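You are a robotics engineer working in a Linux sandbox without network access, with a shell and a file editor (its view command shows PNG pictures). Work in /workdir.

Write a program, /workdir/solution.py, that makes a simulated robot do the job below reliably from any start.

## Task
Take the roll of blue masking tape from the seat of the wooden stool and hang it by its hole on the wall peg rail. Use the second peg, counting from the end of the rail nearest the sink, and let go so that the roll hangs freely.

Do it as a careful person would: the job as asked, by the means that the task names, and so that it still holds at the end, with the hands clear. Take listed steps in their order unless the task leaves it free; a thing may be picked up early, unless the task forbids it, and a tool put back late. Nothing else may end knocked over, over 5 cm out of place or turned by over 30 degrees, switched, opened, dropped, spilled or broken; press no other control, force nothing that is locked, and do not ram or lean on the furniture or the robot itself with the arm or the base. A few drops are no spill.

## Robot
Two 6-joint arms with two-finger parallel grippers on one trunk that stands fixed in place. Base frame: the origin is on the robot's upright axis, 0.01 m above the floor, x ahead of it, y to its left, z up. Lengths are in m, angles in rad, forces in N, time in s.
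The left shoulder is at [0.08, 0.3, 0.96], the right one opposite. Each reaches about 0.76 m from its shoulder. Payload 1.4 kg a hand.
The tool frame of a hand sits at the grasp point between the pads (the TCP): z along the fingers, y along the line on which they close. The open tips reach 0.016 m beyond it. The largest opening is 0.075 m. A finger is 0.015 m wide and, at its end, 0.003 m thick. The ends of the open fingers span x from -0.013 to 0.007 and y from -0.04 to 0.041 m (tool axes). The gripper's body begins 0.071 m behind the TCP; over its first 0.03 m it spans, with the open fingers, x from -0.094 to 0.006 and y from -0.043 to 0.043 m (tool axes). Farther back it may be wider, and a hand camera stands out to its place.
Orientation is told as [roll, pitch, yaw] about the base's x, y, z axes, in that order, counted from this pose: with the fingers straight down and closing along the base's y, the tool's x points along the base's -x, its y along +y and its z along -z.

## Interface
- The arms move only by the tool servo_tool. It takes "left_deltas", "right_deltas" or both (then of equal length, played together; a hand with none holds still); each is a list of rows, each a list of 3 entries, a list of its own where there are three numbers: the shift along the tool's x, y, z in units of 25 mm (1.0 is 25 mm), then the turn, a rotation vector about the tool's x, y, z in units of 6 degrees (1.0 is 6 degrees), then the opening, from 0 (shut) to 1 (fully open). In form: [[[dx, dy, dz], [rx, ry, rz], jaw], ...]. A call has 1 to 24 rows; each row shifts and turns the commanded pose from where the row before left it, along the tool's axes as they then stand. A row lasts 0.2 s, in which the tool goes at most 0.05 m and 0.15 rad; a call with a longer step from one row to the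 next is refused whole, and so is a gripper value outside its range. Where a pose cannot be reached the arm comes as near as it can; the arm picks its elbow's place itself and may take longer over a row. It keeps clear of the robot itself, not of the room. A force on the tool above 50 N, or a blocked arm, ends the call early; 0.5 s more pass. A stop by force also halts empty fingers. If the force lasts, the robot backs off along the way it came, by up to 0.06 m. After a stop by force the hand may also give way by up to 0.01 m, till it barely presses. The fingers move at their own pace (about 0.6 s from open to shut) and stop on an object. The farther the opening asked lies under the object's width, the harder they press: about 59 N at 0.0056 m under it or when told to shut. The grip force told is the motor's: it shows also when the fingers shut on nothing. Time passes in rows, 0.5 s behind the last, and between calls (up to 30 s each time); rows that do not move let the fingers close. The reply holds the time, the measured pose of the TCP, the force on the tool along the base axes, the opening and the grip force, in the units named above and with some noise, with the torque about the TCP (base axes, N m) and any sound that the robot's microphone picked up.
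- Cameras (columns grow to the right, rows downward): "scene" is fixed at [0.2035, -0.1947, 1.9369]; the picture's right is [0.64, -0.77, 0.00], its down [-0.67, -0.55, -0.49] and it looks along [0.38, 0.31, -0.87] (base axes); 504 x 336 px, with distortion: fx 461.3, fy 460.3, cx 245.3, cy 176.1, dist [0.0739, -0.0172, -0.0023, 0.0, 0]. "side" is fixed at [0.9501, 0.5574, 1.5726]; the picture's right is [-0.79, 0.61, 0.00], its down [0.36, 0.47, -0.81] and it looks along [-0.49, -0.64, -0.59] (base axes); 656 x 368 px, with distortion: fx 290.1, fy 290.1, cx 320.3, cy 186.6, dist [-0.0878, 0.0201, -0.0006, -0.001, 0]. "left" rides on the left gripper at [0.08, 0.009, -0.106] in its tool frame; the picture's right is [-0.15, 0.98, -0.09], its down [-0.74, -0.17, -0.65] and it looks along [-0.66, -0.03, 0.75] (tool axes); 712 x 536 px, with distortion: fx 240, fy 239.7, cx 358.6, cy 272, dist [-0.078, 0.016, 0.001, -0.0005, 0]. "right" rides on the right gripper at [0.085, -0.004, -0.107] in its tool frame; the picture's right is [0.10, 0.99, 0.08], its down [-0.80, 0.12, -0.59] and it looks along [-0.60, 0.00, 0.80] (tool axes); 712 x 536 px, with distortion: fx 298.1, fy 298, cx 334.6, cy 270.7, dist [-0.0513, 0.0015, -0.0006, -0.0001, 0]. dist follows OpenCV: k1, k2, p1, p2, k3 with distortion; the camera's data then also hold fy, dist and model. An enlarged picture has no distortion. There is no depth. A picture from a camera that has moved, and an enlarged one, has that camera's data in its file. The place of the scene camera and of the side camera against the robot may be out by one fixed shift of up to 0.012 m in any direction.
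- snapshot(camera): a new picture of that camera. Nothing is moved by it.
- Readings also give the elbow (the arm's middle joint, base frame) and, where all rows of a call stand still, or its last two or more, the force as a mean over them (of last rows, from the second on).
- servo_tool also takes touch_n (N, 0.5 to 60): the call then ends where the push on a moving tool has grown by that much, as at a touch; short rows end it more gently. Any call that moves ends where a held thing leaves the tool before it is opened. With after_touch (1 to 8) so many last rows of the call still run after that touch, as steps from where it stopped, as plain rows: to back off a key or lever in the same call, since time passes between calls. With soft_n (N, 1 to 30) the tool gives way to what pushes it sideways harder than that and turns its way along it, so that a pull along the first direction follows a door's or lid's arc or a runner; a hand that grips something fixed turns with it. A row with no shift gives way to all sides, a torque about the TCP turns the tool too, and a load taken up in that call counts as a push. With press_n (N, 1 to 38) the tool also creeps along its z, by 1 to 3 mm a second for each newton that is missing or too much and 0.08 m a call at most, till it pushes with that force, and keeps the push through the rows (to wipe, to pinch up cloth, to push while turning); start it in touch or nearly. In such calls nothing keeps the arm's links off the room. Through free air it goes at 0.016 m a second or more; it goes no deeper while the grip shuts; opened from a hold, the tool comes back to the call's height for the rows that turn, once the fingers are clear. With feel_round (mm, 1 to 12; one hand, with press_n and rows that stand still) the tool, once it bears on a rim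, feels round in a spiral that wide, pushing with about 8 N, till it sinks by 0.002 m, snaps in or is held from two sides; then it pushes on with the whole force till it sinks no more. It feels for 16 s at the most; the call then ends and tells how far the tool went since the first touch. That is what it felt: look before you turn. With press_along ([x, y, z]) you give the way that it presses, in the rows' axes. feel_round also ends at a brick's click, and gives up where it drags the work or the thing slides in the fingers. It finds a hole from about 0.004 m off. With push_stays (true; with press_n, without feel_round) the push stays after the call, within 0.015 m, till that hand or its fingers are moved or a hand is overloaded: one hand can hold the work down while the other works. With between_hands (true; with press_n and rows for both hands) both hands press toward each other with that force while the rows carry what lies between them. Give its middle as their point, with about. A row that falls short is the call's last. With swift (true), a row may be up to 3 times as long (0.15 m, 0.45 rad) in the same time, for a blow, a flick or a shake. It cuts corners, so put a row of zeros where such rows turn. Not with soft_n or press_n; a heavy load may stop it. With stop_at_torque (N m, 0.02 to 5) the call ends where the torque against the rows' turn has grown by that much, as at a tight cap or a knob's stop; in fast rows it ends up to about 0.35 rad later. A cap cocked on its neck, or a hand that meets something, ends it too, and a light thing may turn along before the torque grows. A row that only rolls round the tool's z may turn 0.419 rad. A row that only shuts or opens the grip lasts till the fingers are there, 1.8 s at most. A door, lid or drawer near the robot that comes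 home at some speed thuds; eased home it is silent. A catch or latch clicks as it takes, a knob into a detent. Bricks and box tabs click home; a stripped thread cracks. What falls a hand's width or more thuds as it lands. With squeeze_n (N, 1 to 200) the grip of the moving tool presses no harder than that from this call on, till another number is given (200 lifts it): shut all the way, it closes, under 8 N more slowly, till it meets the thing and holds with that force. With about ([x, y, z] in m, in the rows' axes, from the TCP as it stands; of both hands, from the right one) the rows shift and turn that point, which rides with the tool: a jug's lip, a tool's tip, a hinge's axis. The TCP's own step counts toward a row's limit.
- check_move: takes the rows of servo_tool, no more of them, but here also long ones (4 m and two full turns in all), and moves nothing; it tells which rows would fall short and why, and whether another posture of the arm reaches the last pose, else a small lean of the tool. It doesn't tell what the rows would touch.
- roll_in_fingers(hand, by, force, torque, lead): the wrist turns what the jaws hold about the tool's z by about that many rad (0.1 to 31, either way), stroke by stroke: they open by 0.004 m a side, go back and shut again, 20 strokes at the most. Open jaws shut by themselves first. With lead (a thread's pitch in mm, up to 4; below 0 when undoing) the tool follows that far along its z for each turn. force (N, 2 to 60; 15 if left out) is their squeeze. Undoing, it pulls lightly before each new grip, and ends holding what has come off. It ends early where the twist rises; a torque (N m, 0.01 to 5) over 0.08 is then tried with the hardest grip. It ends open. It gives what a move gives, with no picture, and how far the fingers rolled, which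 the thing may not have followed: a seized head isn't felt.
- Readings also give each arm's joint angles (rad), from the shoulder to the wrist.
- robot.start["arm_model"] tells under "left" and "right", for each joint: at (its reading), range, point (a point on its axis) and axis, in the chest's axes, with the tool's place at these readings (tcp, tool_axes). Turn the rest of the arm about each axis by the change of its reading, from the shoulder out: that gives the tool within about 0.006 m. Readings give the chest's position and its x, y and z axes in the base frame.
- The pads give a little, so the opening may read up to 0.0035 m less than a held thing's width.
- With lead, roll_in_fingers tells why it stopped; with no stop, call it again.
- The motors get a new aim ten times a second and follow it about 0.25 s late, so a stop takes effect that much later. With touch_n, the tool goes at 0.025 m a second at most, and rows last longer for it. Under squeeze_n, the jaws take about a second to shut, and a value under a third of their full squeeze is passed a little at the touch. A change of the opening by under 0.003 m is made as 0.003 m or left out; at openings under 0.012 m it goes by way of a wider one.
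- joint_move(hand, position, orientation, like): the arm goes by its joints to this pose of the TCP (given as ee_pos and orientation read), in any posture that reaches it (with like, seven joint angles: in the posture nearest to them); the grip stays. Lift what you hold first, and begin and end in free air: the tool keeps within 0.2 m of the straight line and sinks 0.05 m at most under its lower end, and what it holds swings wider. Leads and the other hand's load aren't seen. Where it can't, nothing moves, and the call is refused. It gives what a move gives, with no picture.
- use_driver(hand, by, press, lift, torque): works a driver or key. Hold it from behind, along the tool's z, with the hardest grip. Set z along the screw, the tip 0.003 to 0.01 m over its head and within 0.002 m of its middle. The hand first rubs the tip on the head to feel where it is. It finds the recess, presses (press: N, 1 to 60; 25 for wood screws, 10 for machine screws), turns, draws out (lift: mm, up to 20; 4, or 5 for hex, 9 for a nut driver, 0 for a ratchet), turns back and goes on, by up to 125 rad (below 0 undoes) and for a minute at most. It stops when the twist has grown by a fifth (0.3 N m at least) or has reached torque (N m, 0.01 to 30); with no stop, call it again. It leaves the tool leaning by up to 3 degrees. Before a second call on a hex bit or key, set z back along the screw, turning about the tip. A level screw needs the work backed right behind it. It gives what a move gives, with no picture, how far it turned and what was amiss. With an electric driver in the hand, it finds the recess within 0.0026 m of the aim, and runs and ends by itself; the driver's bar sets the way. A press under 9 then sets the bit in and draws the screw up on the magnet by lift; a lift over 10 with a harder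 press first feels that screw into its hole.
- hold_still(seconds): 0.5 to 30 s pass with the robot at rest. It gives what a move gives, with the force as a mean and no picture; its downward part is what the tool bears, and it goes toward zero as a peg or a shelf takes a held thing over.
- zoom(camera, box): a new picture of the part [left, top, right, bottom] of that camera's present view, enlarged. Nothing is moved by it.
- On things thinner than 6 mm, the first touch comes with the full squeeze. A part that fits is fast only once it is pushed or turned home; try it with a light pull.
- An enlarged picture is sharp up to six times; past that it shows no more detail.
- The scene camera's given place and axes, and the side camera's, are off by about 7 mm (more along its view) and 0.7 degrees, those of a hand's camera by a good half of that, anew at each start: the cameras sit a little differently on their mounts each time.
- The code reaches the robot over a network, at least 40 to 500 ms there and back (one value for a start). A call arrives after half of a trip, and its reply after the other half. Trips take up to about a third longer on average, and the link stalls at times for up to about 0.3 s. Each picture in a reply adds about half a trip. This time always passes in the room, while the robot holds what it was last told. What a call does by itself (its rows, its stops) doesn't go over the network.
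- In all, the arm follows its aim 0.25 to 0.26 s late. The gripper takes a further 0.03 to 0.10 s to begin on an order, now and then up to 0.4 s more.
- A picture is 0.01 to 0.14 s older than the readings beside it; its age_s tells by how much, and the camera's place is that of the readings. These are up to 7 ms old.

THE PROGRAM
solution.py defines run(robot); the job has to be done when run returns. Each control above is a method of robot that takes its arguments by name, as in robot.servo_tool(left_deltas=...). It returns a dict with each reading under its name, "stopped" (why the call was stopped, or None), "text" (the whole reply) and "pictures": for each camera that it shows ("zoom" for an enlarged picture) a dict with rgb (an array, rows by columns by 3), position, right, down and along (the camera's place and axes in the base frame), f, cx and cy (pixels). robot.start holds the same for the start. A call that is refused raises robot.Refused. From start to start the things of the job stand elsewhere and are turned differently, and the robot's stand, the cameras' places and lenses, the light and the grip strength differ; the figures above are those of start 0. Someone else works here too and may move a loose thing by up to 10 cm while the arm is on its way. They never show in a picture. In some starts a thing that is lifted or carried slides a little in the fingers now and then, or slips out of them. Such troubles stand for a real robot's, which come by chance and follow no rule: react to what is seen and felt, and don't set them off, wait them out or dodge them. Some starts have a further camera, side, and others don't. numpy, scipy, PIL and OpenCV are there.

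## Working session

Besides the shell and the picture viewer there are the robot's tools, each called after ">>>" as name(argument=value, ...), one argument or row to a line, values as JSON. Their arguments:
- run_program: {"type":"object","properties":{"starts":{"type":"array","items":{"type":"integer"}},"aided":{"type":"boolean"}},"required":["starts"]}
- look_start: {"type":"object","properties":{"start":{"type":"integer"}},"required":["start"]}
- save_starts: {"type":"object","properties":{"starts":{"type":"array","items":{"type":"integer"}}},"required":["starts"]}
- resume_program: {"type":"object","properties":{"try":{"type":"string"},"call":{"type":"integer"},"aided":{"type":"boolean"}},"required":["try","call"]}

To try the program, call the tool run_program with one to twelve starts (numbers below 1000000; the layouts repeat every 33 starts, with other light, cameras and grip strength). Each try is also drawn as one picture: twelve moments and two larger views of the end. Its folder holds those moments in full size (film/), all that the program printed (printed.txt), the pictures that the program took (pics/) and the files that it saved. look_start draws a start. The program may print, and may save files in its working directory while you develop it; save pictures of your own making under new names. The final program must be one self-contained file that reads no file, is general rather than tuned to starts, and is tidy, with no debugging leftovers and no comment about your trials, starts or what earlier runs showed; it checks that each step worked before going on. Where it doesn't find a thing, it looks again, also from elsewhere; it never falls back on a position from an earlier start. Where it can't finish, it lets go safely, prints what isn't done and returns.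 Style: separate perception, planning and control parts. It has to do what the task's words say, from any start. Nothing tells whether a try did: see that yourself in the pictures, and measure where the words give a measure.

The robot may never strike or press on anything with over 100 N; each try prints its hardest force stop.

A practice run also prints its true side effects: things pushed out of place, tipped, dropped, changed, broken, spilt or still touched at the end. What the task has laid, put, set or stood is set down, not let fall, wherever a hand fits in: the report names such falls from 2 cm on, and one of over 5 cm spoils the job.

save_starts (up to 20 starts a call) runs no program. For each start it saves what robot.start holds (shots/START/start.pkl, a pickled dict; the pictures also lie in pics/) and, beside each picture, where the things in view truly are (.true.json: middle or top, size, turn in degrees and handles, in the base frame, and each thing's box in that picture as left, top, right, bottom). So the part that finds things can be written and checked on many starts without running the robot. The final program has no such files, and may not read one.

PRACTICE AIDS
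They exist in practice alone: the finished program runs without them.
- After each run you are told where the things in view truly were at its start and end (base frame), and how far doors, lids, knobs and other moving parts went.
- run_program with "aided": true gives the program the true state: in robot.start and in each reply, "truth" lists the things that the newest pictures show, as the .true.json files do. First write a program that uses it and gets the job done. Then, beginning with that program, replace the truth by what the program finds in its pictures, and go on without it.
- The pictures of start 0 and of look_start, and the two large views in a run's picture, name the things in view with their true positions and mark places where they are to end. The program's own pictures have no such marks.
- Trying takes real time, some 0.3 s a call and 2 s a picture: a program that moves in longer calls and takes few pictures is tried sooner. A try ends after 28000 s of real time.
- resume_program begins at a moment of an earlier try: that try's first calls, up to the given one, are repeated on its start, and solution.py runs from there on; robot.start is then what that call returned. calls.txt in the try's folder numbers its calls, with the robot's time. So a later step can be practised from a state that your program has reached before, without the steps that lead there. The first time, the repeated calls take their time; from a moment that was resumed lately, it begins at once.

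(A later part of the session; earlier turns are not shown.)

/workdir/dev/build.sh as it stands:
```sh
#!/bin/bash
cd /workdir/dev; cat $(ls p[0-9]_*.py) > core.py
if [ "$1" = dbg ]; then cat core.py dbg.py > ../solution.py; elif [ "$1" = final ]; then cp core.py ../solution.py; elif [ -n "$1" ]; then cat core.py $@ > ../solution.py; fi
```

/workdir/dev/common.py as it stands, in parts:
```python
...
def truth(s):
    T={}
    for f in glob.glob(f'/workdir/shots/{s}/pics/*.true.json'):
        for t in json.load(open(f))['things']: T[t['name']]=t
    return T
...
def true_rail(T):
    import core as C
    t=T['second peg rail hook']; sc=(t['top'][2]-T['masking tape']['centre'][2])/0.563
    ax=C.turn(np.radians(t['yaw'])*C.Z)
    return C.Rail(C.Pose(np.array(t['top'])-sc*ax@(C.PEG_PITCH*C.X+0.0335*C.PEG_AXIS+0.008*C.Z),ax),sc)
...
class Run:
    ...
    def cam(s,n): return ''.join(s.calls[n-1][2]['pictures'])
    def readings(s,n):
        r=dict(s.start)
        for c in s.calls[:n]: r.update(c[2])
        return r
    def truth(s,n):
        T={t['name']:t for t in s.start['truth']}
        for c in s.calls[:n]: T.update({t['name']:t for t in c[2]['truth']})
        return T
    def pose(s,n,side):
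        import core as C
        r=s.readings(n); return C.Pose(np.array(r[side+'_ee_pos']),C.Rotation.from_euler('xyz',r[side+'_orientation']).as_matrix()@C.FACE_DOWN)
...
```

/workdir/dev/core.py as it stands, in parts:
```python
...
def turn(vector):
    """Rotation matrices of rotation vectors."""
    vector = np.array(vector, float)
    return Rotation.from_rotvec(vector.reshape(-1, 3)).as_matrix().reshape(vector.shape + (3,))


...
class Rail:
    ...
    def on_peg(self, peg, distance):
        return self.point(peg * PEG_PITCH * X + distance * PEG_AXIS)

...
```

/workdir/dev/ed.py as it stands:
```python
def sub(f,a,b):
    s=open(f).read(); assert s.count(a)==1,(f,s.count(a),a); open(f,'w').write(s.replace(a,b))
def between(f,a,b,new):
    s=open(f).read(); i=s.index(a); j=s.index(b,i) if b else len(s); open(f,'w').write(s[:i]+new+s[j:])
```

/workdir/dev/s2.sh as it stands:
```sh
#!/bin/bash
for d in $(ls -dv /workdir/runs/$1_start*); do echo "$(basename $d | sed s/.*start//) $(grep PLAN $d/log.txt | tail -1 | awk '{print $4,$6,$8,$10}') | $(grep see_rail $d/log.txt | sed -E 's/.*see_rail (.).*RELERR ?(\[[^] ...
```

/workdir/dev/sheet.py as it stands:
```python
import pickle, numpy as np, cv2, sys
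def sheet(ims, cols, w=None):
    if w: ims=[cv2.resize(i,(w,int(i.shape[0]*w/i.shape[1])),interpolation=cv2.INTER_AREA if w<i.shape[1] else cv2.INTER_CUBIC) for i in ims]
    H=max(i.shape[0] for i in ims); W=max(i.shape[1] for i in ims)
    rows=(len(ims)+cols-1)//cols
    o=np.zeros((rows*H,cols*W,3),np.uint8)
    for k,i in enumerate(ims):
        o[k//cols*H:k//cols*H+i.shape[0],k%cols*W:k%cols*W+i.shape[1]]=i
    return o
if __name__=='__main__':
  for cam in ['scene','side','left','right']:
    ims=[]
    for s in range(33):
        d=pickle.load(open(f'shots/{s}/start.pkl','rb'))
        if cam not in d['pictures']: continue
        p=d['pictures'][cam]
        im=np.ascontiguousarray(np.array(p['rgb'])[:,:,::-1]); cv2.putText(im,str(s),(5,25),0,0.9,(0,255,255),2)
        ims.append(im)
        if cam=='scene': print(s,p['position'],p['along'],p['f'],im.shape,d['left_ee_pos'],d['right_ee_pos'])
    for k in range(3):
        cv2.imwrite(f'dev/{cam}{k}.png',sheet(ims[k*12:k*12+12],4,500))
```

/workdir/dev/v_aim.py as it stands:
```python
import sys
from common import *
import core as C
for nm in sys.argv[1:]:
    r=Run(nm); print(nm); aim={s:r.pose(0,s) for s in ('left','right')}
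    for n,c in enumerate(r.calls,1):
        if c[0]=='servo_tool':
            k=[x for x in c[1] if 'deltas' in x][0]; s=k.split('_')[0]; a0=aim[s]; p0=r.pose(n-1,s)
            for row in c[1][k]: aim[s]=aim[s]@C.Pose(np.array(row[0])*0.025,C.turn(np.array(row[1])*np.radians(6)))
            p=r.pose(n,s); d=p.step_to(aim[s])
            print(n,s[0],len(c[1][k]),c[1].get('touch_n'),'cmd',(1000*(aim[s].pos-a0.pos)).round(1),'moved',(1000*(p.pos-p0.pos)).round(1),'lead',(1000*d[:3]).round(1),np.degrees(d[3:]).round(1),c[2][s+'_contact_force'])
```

```bash
cd /workdir/dev && ./s2.sh 015; cat > v_tr.py <<'E'
import sys
from common import *
name,a,b=sys.argv[1:4]; r=Run(name)
for n in range(int(a),int(b)+1):
    c=r.calls[n-1]; s=[x for x in c[1] if 'deltas' in x]; s=s[0].split('_')[0] if s else None; R=r.readings(n)
    print(n,c[0],R['time_s'],r.truth(n)['masking tape']['centre'],*( (len(c[1][s+'_deltas']),R[s+'_ee_pos'],R[s+'_gripper_width'],R[s+'_grip_force'],R[s+'_contact_force'],R.get('sound')) if s else ()))
E
grep -B12 -A8 "TROUBLE in fetch the roll has" ../runs/015_start111/log.txt | cut -c1-140;  grep -B5 -A8 "TROUBLE in fetch the roll has" ../runs/015_start115/log.txt | cut -c1-140
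```

```text
110 left -24.0 -1.0 0.62 | T[0 -2 2] T[1 -3 1] T[1 -3 2] T[1 -3 2] T[0 -4 1] T[0 -3 0]  | 0.82 0.96 0.92 0.81 0.88 0.88 | far 5 | 0.63 1.22 
111 right 24.0 1.0 2.16 | T[2 -4 0] T[0 -4 0] T[0 -4 0] T[-1 -4 1] T[-1 -3 1] T[-1 -3 0]  | 0.8 0.8 0.86 0.84 0.82 0.89 | far 6 | 0.0 0.76 
     3 0s PLAN left lean 14.3 side 1.0 cost 4.14 spot [0.486 0.034 0.798]
     40 78s TROUBLE in fetch the roll has slid to the fingertips
112 left 8.0 1.0 0.17 | T[0 -5 0] T[-1 -3 0] T[-1 -3 0] T[-1 -2 1] T[1 -3 1] T[1 -3 1]  | 0.75 0.83 0.95 0.83 0.78 0.89 | far 6 | 0.51 1.25 
113 left 8.0 1.0 0.21 | T[-2 -4 1] T[-2 -3 0] T[-1 -3 1] T[-1 -3 1] T[0 -1 1] T[0 -2 2]  | 0.74 0.72 0.72 0.68 0.76 0.77 | far 6 | 0.59 1.25 
114 left -24.0 -1.0 0.56 | T[-1 -4 -3] T[0 -3 1] T[0 -2 0] T[1 -2 1] T[0 -3 1] T[1 -2 0]  | 0.75 0.97 0.97 0.9 0.78 0.79 | far 6 | 0.57 1.35 
115 right -16.0 1.0 0.9 | T[-1 -5 1] T[0 -4 1] T[1 -3 0] T[-1 -3 1] T[0 -3 0] T[0 -4 0]  | 0.83 0.85 0.96 0.96 0.89 0.79 | far 6 | 0.42 1.76 
     26 40s TROUBLE in fetch the roll has slid to the fingertips
     27 43s STOP stopped in row 4 (right hand): the held thing left the tool; the commanded pose is now the measured one [0.9, -0.5, -0
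     27 43s TROUBLE in travel the roll slipped out of the fingers
     27 43s TROUBLE in set_down the roll slipped out of the fingers
116 left -24.0 1.0 3.21 | T[-2 -4 -2] T[-1 -4 -1] T[-1 -4 0] T[-1 -4 0] T[-1 -4 0] T[0 -4 0]  | 0.84 0.88 0.86 0.93 0.94 0.87 | far 6 | 1.03 2.43 
117 left 16.0 1.0 0.35 | T[0 -6 -1] T[1 -6 1] T[-1 -4 0] T[-1 -2 0] T[-1 -3 1] T[-1 -3 0] T[-1 -3 0]  | 0.8 0.7 0.72 0.87 0.87 0.93 0.86 | far 7 | 0.18 0.18 0.85 
118 left 8.0 1.0 0.15 | T[-1 -7 0] T[0 -3 0] T[0 -3 0] T[0 -2 1] T[0 -2 1] T[0 -2 1]  | 0.87 0.71 0.69 0.78 0.84 0.84 | far 6 | 0.6 0.87 
119 left 8.0 1.0 0.19 | T[0 -9 1] T[0 -4 1] T[0 -3 1] T[0 -2 1] T[0 -2 1] T[0 -2 1]  | 0.73 0.74 0.79 0.74 0.75 0.8 | far 6 | 0.06 0.64 
120 left -24.0 1.0 4.78 | T[-2 -6 0] T[-1 -5 0] T[-1 -6 1] T[0 -5 0] T[-1 -5 1] T[0 -4 0]  | 0.84 0.86 0.84 0.78 0.89 0.9 | far 6 | 0.57 1.29 
121 right -24.0 1.0 5.94 | T[-2 -7 -1] T[0 -6 -1] T[1 -5 0] T[0 -5 0] T[0 -4 1] T[0 -5 1]  | 0.89 0.73 0.95 0.85 0.91 0.82 | far 6 | 0.43 1.02 
20 39s advance True [-3  3 -3] [-3.4  1.7  4.3] slack 0.34
21 41s open 0.062
27 46s search err [4 4 3] seat [ 9 15]
27 46s PLAN right lean 24.0 side 1.0 cost 1.99 spot None
29 59s travel left [ 0.    0.01 -0.01  0.    0.01 -0.  ] clear [71]
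30 63s travel right [-0.   -0.02  0.02 -0.02  0.01 -0.01] clear [56]
31 63s lying (array([-3,  3,  2]), array([-1.4, -0.2]), 'vs expected', array([-8, -1,  0]))
33 66s lying (array([-2,  2,  1]), array([-0.2, -0.1]), 'vs expected', array([ 1, -1, -1]))
34 70s advance True [ 1 -2  0] [ 1.8 -1.   1.5] slack 0.27
35 70s   grip change [-3  2  0] [-1.4  2.2] depth 19 match 0.79 w 0.0621
37 73s   grip change [-5 -6  4] [-1.1 -0.4] depth 18 match 0.83 w 0.0289
40 78s   grip change [16  5 12] [0.6 4. ] depth 3 match 0.78 w 0.0184
40 78s TROUBLE in fetch the roll has slid to the fingertips
41 80s travel right [ 0.    0.02 -0.    0.01  0.01 -0.01] clear [28]
44 85s advance True [-1  0  0] [-6.  -2.6  0. ] slack 0.18
45 88s open 0.062
47 92s HANGS False [ -10 -269 -580]
49 92s search err [ 2 13  9] seat [ 9 15]
49 92s PLAN right lean 24.0 side 1.0 cost 2.16 spot None
50 97s travel right [-0.01 -0.01  0.   -0.   -0.01  0.01] clear [58]
51 97s lying (array([-3,  3,  2]), array([-0.9, -0.5]), 'vs expected', array([-5, -9, -7]))
16 25s lying (array([5, 2, 3]), array([2.5, 0.6]), 'vs expected', array([-1,  1,  1]))
20 32s advance True [-1  0  2] [ 3.5 -0.1 -0.3] slack 0.68
21 32s   grip change [ 4  3 -1] [0.8 0.2] depth 24 match 0.84 w 0.0621
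23 35s   grip change [-4 -1 -2] [0.5 1.4] depth 25 match 0.81 w 0.0205
26 40s   grip change [16 -1 27] [ 2.5 -2.7] depth 0 match 0.94 w 0.0163
26 40s TROUBLE in fetch the roll has slid to the fingertips
27 43s STOP stopped in row 4 (right hand): the held thing left the tool; the commanded pose is now the measured one [0.9, -0.5, -0.9] [-0.2,
27 43s TROUBLE in travel the roll slipped out of the fingers
27 43s TROUBLE in set_down the roll slipped out of the fingers
27 43s HANGS False [ -78 -330 -587]
30 43s search err [ 3  4 13] seat [-6 28]
30 43s PLAN right lean -16.0 side 1.0 cost 0.9 spot None
31 47s travel right [ 0.    0.01 -0.   -0.    0.    0.01] clear [63]
32 47s lying (array([7, 1, 3]), array([2.2, 0.6]), 'vs expected', array([  4,  -4, -11]))
```

```bash
cd /workdir/dev && cat > v_end.py <<'E'
import sys
from common import *; import core as C
for a in sys.argv[1:]:
  for d in sorted(glob.glob('/workdir/runs/'+a+'_*')):
    r=Run(d.split('/')[-1]); tr=true_rail(r.truth(0)); N=len(r.calls); out=[]
    k=max(n for n in range(1,N+1) if r.calls[n-1][0]=='snapshot' and r.cam(n) in('left','right') and r.readings(n)[r.cam(n)+'_grip_force']>5)
    s=r.cam(k)
    for n in range(k+1,N+1):
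        c=r.calls[n-1]; t=[x for x in c[2]['truth'] if x['name']=='masking tape']
        if t: out.append(f"{c[0][:4]} {c[2]['time_s']:.0f}s {(1000*tr.pose.axes.T@(np.array(t[0]['centre'])-tr.on_peg(1,0))).round().astype(int)}{(t[0]['yaw']-r.truth(0)['second peg rail hook']['yaw']+90)%180-90:.0f}")
    g=[m for m in r.d['marks'] if m[0]=='grip'][-1]
    print(d.split('start')[-1],(tr.pose.axes.T@g[4]).round(2),' '.join(' | '.join(out).split()))
E
OMP_NUM_THREADS=1 python v_end.py 014 015
```

```text
Traceback (most recent call last):
  File "/workdir/dev/v_end.py", line 10, in <module>
    if t: out.append(f"{c[0][:4]} {c[2]['time_s']:.0f}s {(1000*tr.pose.axes.T@(np.array(t[0]['centre'])-tr.on_peg(1,0))).round().astype(int)}{(t[0]['yaw']-r.truth(0)['second peg rail hook']['yaw']+90)%180-90:.0f}")
                                   ~~~~^^^^^^^^^^
KeyError: 'time_s'
```

View /workdir/runs/015_start114/film.png

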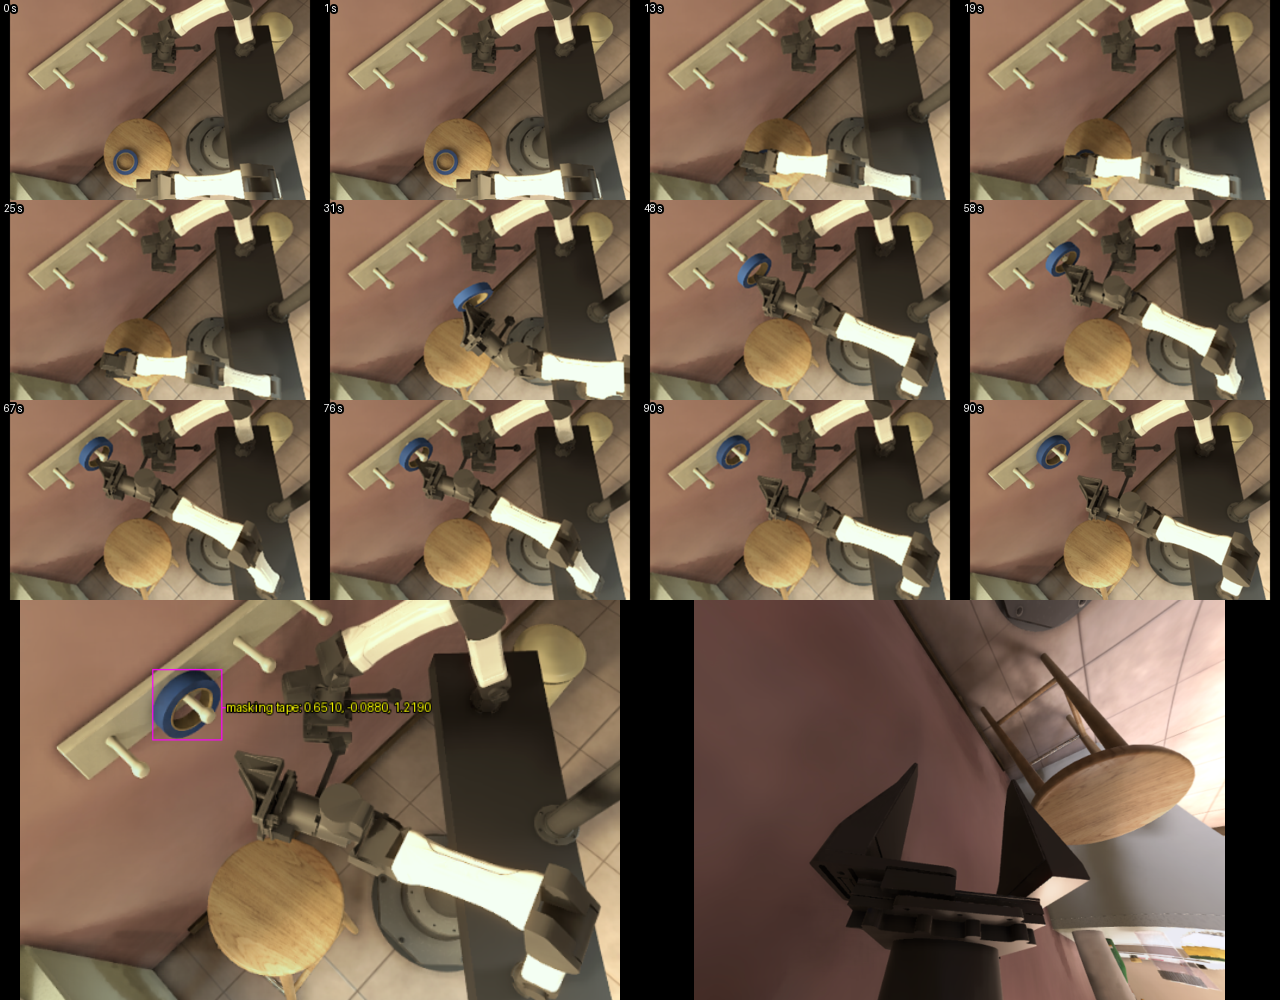

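```bash
cd /workdir/dev && sed -i "s/c\[2\]\['time_s'\]/r.readings(n)['time_s']/" v_end.py && OMP_NUM_THREADS=1 python v_end.py 014 015
```

```text
100 [-0.36  0.9   0.25] zoom 102s [ -1 -50 -15]66 | serv 110s [ 0 -67 -22]-32 | serv 113s [ 0 -17 -31]-74 | serv 114s [ 0 -17 -31]-74 | hold 118s [ 0 -17 -31]-74 | zoom 118s [ 0 -17 -31]-74
101 [-0.02  1.   -0.  ] zoom 84s [ -1 -32 -28]-4 | serv 92s [ 1 -24 -31]-8 | serv 94s [ 1 -24 -31]-8 | hold 97s [ 1 -24 -31]-8 | zoom 97s [ 1 -24 -31]-8
102 [0.01 0.99 0.13] zoom 84s [ 0 -28 -26]-9 | serv 92s [ 1 -13 -31]5 | serv 94s [ 1 -13 -31]5 | hold 98s [ 1 -13 -31]5 | zoom 98s [ 1 -13 -31]5
103 [0.   1.   0.03] zoom 105s [ 0 -28 -24]1 | serv 112s [ 1 -32 -28]2 | serv 114s [ 1 -32 -28]2 | hold 117s [ 1 -32 -28]2 | zoom 117s [ 1 -32 -28]2
104 [ 0.02  1.   -0.  ] zoom 79s [ -1 -35 -23]1 | serv 87s [ 1 -37 -25]2 | serv 90s [ 1 -37 -25]2 | hold 92s [ 1 -37 -25]2 | zoom 92s [ 1 -37 -25]2
105 [ 0.  1. -0.] zoom 85s [ 1 -30 -25]1 | serv 92s [ 0 -12 -29]0 | serv 94s [ 0 -12 -29]0 | hold 97s [ 0 -12 -29]0 | zoom 97s [ 0 -12 -29]0
106 [0.01 0.99 0.13] zoom 86s [ 1 -33 -26]6 | serv 94s [ 2 -17 -32]-6 | serv 97s [ 2 -17 -32]-6 | hold 100s [ 2 -17 -32]-6 | zoom 100s [ 2 -17 -32]-6
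107 [-0.04  1.    0.01] zoom 74s [ -1 -27 -26]2 | serv 82s [ 0 -12 -29]0 | serv 84s [ 0 -12 -29]0 | hold 87s [ 0 -12 -29]0 | zoom 87s [ 0 -12 -29]0
108 [-0.02  1.    0.02] zoom 75s [ 2 -27 -25]1 | serv 83s [ 2 -15 -28]9 | serv 85s [ 0 -19 -28]10 | serv 86s [ 0 -19 -28]10 | hold 89s [ 0 -19 -28]10 | zoom 89s [ 0 -19 -28]10
109 [0.01 1.   0.02] zoom 74s [ 0 -27 -26]0 | serv 82s [ 0 -26 -29]1 | serv 84s [ 1 -31 -28]-2 | serv 85s [ 1 -31 -28]-2 | hold 87s [ 1 -31 -28]-2 | zoom 87s [ 1 -31 -28]-2
32 [-0.01  0.97  0.23] zoom 81s [ 0 -34 -21]9 | serv 89s [ -1 -21 -32]-4 | serv 92s [ -1 -20 -32]-4 | serv 93s [ -1 -20 -32]-4 | hold 96s [ -1 -20 -32]-4 | zoom 96s [ -1 -20 -32]-4
55 [-0.14  0.96  0.25] zoom 78s [ 2 -36 -23]12 | serv 86s [ 0 -38 -30]4 | serv 89s [ 0 -38 -30]4 | hold 92s [ 0 -38 -30]4 | zoom 92s [ 0 -38 -30]4
110 [ 0.    1.   -0.01] zoom 106s [ 0 -25 -23]-2 | serv 114s [ 1 -20 -28]-3 | serv 117s [ 1 -20 -28]-3 | hold 120s [ 1 -20 -28]-3 | zoom 120s [ 1 -20 -28]-3
111 [-0.13  0.98  0.13] zoom 169s [ 0 -32 -25]-15 | serv 177s [ 1 -38 -29]59 | serv 180s [ 0 -39 -29]59 | hold 183s [ 0 -39 -29]59 | zoom 183s [ 0 -39 -29]59
112 [-0.01  1.    0.01] zoom 78s [ -1 -30 -25]1 | serv 85s [ 1 -34 -27]-5 | serv 87s [ 1 -34 -27]-5 | hold 90s [ 1 -34 -27]-5 | zoom 90s [ 1 -34 -27]-5
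113 [-0.02  1.    0.  ] zoom 105s [ -1 -26 -24]1 | serv 113s [ 2 -16 -28]1 | serv 116s [ 2 -16 -28]1 | hold 118s [ 2 -16 -28]1 | zoom 118s [ 2 -16 -28]1
114 [-0.02  1.    0.02] zoom 77s [ -2 -28 -25]1 | serv 84s [ 0 -12 -29]-6 | serv 87s [ 0 -12 -29]-6 | hold 90s [ 0 -12 -29]-6 | zoom 90s [ 0 -12 -29]-6
115 [-0.32  0.95  0.03] zoom 127s [ 3 -40 -26]18 | serv 136s [ -1 -15 -32]2 | serv 138s [ -1 -15 -32]2 | hold 142s [ -1 -15 -32]2 | zoom 142s [ -1 -15 -32]2
116 [-0.14  0.98  0.12] zoom 78s [ 2 -45 -22]11 | serv 85s [ -1 -15 -32]-2 | serv 87s [ -1 -15 -32]-2 | hold 90s [ -1 -15 -32]-2 | zoom 90s [ -1 -15 -32]-2
117 [0. 1. 0.] zoom 98s [ 1 -27 -26]0 | serv 107s [ 1 -11 -29]-2 | serv 110s [ 1 -11 -29]-2 | serv 111s [ 1 -11 -29]-2 | hold 114s [ 1 -11 -29]-2 | zoom 114s [ 1 -11 -29]-2
118 [-0.    1.    0.02] zoom 75s [ 0 -28 -26]2 | serv 83s [ -1 -20 -30]8 | serv 86s [ -1 -20 -30]8 | hold 88s [ -1 -20 -30]8 | zoom 88s [ -1 -20 -30]8
119 [-0.    1.    0.02] zoom 82s [ 2 -26 -26]0 | serv 90s [ 1 -12 -29]-6 | serv 92s [ 1 -12 -29]-6 | hold 95s [ 1 -12 -29]-6 | zoom 95s [ 1 -12 -29]-6
120 [-0.02  0.99  0.15] zoom 74s [ 3 -47 -20]-1 | serv 82s [ -1 -17 -32]7 | serv 85s [ 1 -17 -32]7 | hold 87s [ 1 -17 -32]7 | zoom 87s [ 1 -17 -32]7
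121 [-0.25  0.93  0.26] zoom 88s [ 1 -50 -15]24 | serv 95s [ 1 -68 -21]3 | serv 98s [ 0 -19 -32]-2 | serv 99s [ 0 -19 -32]-2 | hold 102s [ 0 -19 -32]-2 | zoom 102s [ 0 -19 -32]-2
```

```bash
cd /workdir/dev && tail -8 ../runs/015_start121/calls.txt; tail -7 ../runs/014_start100/calls.txt; tail -7 ../runs/015_start116/calls.txt; tail -7 ../runs/015_start114/calls.txt; OMP_NUM_THREADS=1 python v_aim.py 015_start121 | tail -8; cat > exp3.py <<'E'


def run(robot):
    side='left' if robot.start.get('left_grip_force',0)>5 else 'right'
    r=robot.hold_still(seconds=0.5); side='left' if r['left_grip_force']>5 else 'right'; w=r[side+'_gripper_width']
    T=lambda r:{t['name']:t for t in r['truth']}
    r=robot.snapshot(camera='scene'); h=T(r)['second peg rail hook']; ax=turn(np.radians(h['yaw'])*Z)
    def show(r):
        t=T(r).get('masking tape'); print(r.get('time_s'),r.get(side+'_gripper_width'),t and ((1000*ax.T@(np.array(t['centre'])-h['top'])).round()+[0,-35,12],t['yaw']))
    show(robot.snapshot(camera=side))
    show(robot.servo_tool(**{side+'_deltas':[[[0,0,0],[0,0,0],0.05/0.075]]}))
    for k in range(7): show(robot.snapshot(camera=side))
E
./build.sh exp3.py
```

```text
49 87.7 s servo_tool
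50 88.0 s snapshot
51 88.5 s zoom
52 95.4 s servo_tool
53 98.0 s servo_tool
54 99.1 s servo_tool
55 101.9 s hold_still
56 102.1 s zoom
47 102.3 s snapshot
48 103.3 s zoom
49 110.5 s servo_tool
50 113.2 s servo_tool
51 114.5 s servo_tool
52 117.5 s hold_still
53 117.9 s zoom
43 77.5 s servo_tool
44 77.6 s snapshot
45 78.0 s zoom
46 84.8 s servo_tool
47 87.2 s servo_tool
48 89.8 s hold_still
49 89.9 s zoom
38 76.8 s servo_tool
39 77.1 s snapshot
40 77.7 s zoom
41 84.5 s servo_tool
42 87.1 s servo_tool
43 89.8 s hold_still
44 90.1 s zoom
43 r 2 25 cmd [  6.3 -14.1  -4.8] moved [  6.6 -13.1  -4.5] lead [-5.2  0.6 12.2] [-0.5 -2.5  0.5] [-7.6, 3.2, -5.5]
46 r 2 25 cmd [ 11.2  -0.6 -18.6] moved [  7.7  -1.2 -11.7] lead [-1.7  1.2  5.3] [-0.4 -2.1  0.7] [1.0, 0.1, 0.6]
47 r 1 25 cmd [ 3.5  0.6 -6.9] moved [ 1.4  1.6 -0.1] lead [ 0.4  0.2 -1.5] [-0.  -0.3  0.3] [5.8, -2.6, 5.0]
48 r 1 25 cmd [ 2.1 -1.  -6.8] moved [ 0.8  0.4 -1.1] lead [ 1.7 -1.2 -7.3] [ 0.2  1.6 -0.2] [1.2, -0.5, 2.6]
49 r 1 25 cmd [ 1.3 -1.4 -5.7] moved [-0.1  1.  -0.3] lead [  3.1  -3.6 -12.7] [ 0.4  2.9 -0.8] [-2.3, 0.6, 0.4]
52 r 3 None cmd [0. 0. 0.] moved [ 0.7 -1.8 -3.4] lead [ 2.4 -1.8 -9.3] [ 0.1  2.  -0.7] [0.2, -0.7, 0.2]
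53 r 9 None cmd [-78.9  59.1 -21.1] moved [-71.7  55.6 -35.2] lead [-4.8  1.7  4.8] [-0.4 -1.  -0.3] [4.6, -1.7, 1.5]
54 r 2 None cmd [-7.2  3.5 14.1] moved [-8.3  2.4 14.6] lead [-3.8  2.8  4.4] [-0.2 -1.   0.2] [3.3, -1.5, 2.2]
```

>>> resume_program(
  try="015_start121",
  call=51,
  aided=true,
)

```text
start 121: the program ran to its end; ended at 95 s after 11 calls; force stops 0; side effects: masking tape is still touched; picture: runs/016_start121/film.png
truly, at the start (base frame, m): masking tape middle [0.545, -0.237, 0.815], turned -56.0 degrees; second peg rail hook top [0.661, -0.528, 1.419], turned -141.0 degrees; bar stool middle [0.579, -0.31, 0.402], turned 130.0 degrees
truly, at the end (base frame, m): masking tape middle [0.64, -0.504, 1.385], turned -138.0 degrees; second peg rail hook top [0.661, -0.528, 1.419], turned -141.0 degrees
None None (array([  1., -49., -16.]), -117.0)
91.8 0.05 (array([  1., -67., -22.]), -138.0)
None None (array([  1., -67., -22.]), -138.0)
None None (array([  1., -67., -22.]), -138.0)
None None (array([  1., -67., -22.]), -138.0)
None None (array([  1., -67., -22.]), -138.0)
None None (array([  1., -67., -22.]), -138.0)
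None None (array([  1., -67., -22.]), -138.0)
None None (array([  1., -67., -22.]), -138.0)
```

>>> resume_program(
  try="015_start121",
  call=46,
  aided=true,
)

```text
start 121: the program ran to its end; ended at 90 s after 11 calls; force stops 0; side effects: masking tape is still touched; picture: runs/017_start121/film.png
truly, at the start (base frame, m): masking tape middle [0.545, -0.237, 0.815], turned -56.0 degrees; second peg rail hook top [0.661, -0.528, 1.419], turned -141.0 degrees; bar stool middle [0.579, -0.31, 0.402], turned 130.0 degrees
truly, at the end (base frame, m): masking tape middle [0.666, -0.524, 1.376], turned -136.0 degrees; second peg rail hook top [0.661, -0.528, 1.419], turned -141.0 degrees
None None (array([  2., -48., -16.]), -118.0)
87.7 0.05 (array([ -6., -35., -31.]), -136.0)
None None (array([ -6., -35., -31.]), -136.0)
None None (array([ -6., -35., -31.]), -136.0)
None None (array([ -6., -35., -31.]), -136.0)
None None (array([ -6., -35., -31.]), -136.0)
None None (array([ -6., -35., -31.]), -136.0)
None None (array([ -6., -35., -31.]), -136.0)
None None (array([ -6., -35., -31.]), -136.0)
```

>>> resume_program(
  try="015_start114",
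  call=40,
  aided=true,
)

```text
start 114: the program ran to its end; ended at 84 s after 11 calls; force stops 0; side effects: the hand isn't clear of masking tape; picture: runs/018_start114/film.png
truly, at the start (base frame, m): masking tape middle [0.601, 0.174, 0.719], turned -59.0 degrees; second peg rail hook top [0.637, -0.074, 1.26], turned -136.0 degrees; bar stool middle [0.547, 0.125, 0.349], turned 140.0 degrees
truly, at the end (base frame, m): masking tape middle [0.651, -0.088, 1.219], turned 39.0 degrees; second peg rail hook top [0.637, -0.074, 1.26], turned -136.0 degrees
None None (array([ -2., -32., -25.]), 45.0)
81.0 0.05 (array([  0., -15., -29.]), 39.0)
None None (array([  0., -15., -29.]), 39.0)
None None (array([  0., -15., -29.]), 39.0)
None None (array([  0., -15., -29.]), 39.0)
None None (array([  0., -15., -29.]), 39.0)
None None (array([  0., -15., -29.]), 39.0)
None None (array([  0., -15., -29.]), 39.0)
None None (array([  0., -15., -29.]), 39.0)
```

```bash
cd /workdir/dev && python - <<'E'
from ed import *
sub('exp3.py',"""    show(robot.servo_tool(**{side+'_deltas':[[[0,0,0],[0,0,0],0.05/0.075]]}))
    for k in range(7): show(robot.snapshot(camera=side))
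""","""    for x in (w-0.002,w+0.0011,w+0.0042,w+0.0073,w+0.015,0.05):
        r=robot.servo_tool(**{side+'_deltas':[[[0,0,0],[0,0,0],x/0.075]]}); print(r[side+'_grip_force'],r[side+'_ee_pos'],end=' '); show(r)
""")
E
./build.sh exp3.py; for d in ../runs/01[45]_*; do echo $(basename $d) $(grep hanging $d/log.txt | tail -1 | cut -d' ' -f4-); done
```

```text
014_start100 d [53] into [-0.35 0.9 0.24] y -0.98 slack 0.21 clear [27]
014_start101 d [35] into [-0. 1. -0.] y -0.99 slack 0.38 clear [15]
014_start102 d [35] into [0. 0.99 0.12] y 0.99 slack 0.28 clear [18]
014_start103 d [33] into [ 0. 1. -0.] y 0.99 slack 0.41 clear [15]
014_start104 d [39] into [0. 1. 0.] y 0.97 slack 0.3 clear [15]
014_start105 d [33] into [0. 1. 0.] y 0.99 slack 0.38 clear [11]
014_start106 d [36] into [0. 0.99 0.12] y -1.0 slack 0.29 clear [19]
014_start107 d [32] into [-0. 1. -0.] y -0.99 slack 0.35 clear [14]
014_start108 d [33] into [0. 1. 0.] y 0.99 slack 0.39 clear [14]
014_start109 d [32] into [ 0. 1. -0.] y 0.99 slack 0.39 clear [13]
014_start32 d [44] into [-0. 0.97 0.24] y 0.97 slack 0.25 clear [22]
014_start55 d [45] into [-0.12 0.96 0.24] y 0.71 slack 0.11 clear [25]
015_start110 d [32] into [0. 1. 0.] y -0.99 slack 0.38 clear [14]
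015_start111 d [36] into [-0.12 0.99 0.12] y 0.98 slack 0.3 clear [22]
015_start112 d [33] into [ 0. 1. -0.] y 0.99 slack 0.35 clear [17]
015_start113 d [31] into [ 0. 1. -0.] y 0.99 slack 0.35 clear [13]
015_start114 d [33] into [0. 1. 0.] y -1.0 slack 0.31 clear [13]
015_start115 d [45] into [-0.24 0.96 0.12] y 0.82 slack 0.31 clear [23]
015_start116 d [52] into [-0.12 0.99 0.12] y 0.74 slack 0.14 clear [24]
015_start117 d [32] into [-0. 1. 0.] y 0.99 slack 0.35 clear [12]
015_start118 d [33] into [-0. 1. 0.] y 0.99 slack 0.4 clear [13]
015_start119 d [32] into [-0. 1. 0.] y 0.99 slack 0.39 clear [13]
015_start120 d [52] into [-0. 0.99 0.12] y 0.74 slack 0.17 clear [22]
015_start121 d [54] into [-0.24 0.94 0.24] y 0.8 slack 0.15 clear [27]
```

>>> resume_program(
  try="015_start114",
  call=40,
  aided=true,
)

```text
start 114: the program ran to its end; ended at 87 s after 9 calls; force stops 0; side effects: the hand isn't clear of masking tape; picture: runs/019_start114/film.png
truly, at the start (base frame, m): masking tape middle [0.601, 0.174, 0.719], turned -59.0 degrees; second peg rail hook top [0.637, -0.074, 1.26], turned -136.0 degrees; bar stool middle [0.547, 0.125, 0.349], turned 140.0 degrees
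truly, at the end (base frame, m): masking tape middle [0.635, -0.073, 1.221], turned 38.0 degrees; second peg rail hook top [0.637, -0.074, 1.26], turned -136.0 degrees
None None (array([ -2., -32., -25.]), 45.0)
23.7 [0.6387, -0.0712, 1.178] 80.8 0.0174 (array([ -2., -32., -25.]), 45.0)
48.8 [0.6386, -0.0713, 1.1782] 82.3 0.0181 (array([ -3., -32., -25.]), 49.0)
0.2 [0.6386, -0.0712, 1.1782] 83.8 0.0208 (array([ -3., -38., -26.]), 42.0)
0.0 [0.6386, -0.0712, 1.1782] 85.2 0.0237 (array([ -1., -39., -27.]), 39.0)
0.1 [0.6386, -0.0712, 1.1782] 86.2 0.0317 (array([  1., -37., -27.]), 38.0)
0.0 [0.6386, -0.0712, 1.1782] 87.3 0.0498 (array([  1., -37., -27.]), 38.0)
```

>>> resume_program(
  try="015_start116",
  call=45,
  aided=true,
)

```text
start 116: the program ran to its end; ended at 87 s after 9 calls; force stops 0; side effects: the hand isn't clear of masking tape; picture: runs/020_start116/film.png
truly, at the start (base frame, m): masking tape middle [0.597, 0.239, 0.772], turned -78.0 degrees; second peg rail hook top [0.668, -0.003, 1.356], turned -131.0 degrees; bar stool middle [0.577, 0.159, 0.374], turned 141.0 degrees
truly, at the end (base frame, m): masking tape middle [0.664, 0.0, 1.315], turned -120.0 degrees; second peg rail hook top [0.668, -0.003, 1.356], turned -131.0 degrees
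None None (array([  2., -45., -22.]), -120.0)
19.2 [0.6582, -0.0188, 1.2736] 80.8 0.0167 (array([  1., -46., -22.]), -120.0)
0.3 [0.6582, -0.019, 1.2733] 82.1 0.0179 (array([ -2., -42., -25.]), -118.0)
0.6 [0.658, -0.0186, 1.2745] 83.5 0.0209 (array([ -5., -40., -29.]), -120.0)
0.6 [0.6578, -0.0187, 1.2745] 84.8 0.0239 (array([ -4., -40., -29.]), -120.0)
0.9 [0.6577, -0.0187, 1.2746] 85.8 0.0319 (array([  0., -40., -29.]), -120.0)
0.0 [0.6578, -0.0184, 1.2748] 86.8 0.0502 (array([  0., -40., -29.]), -120.0)
```

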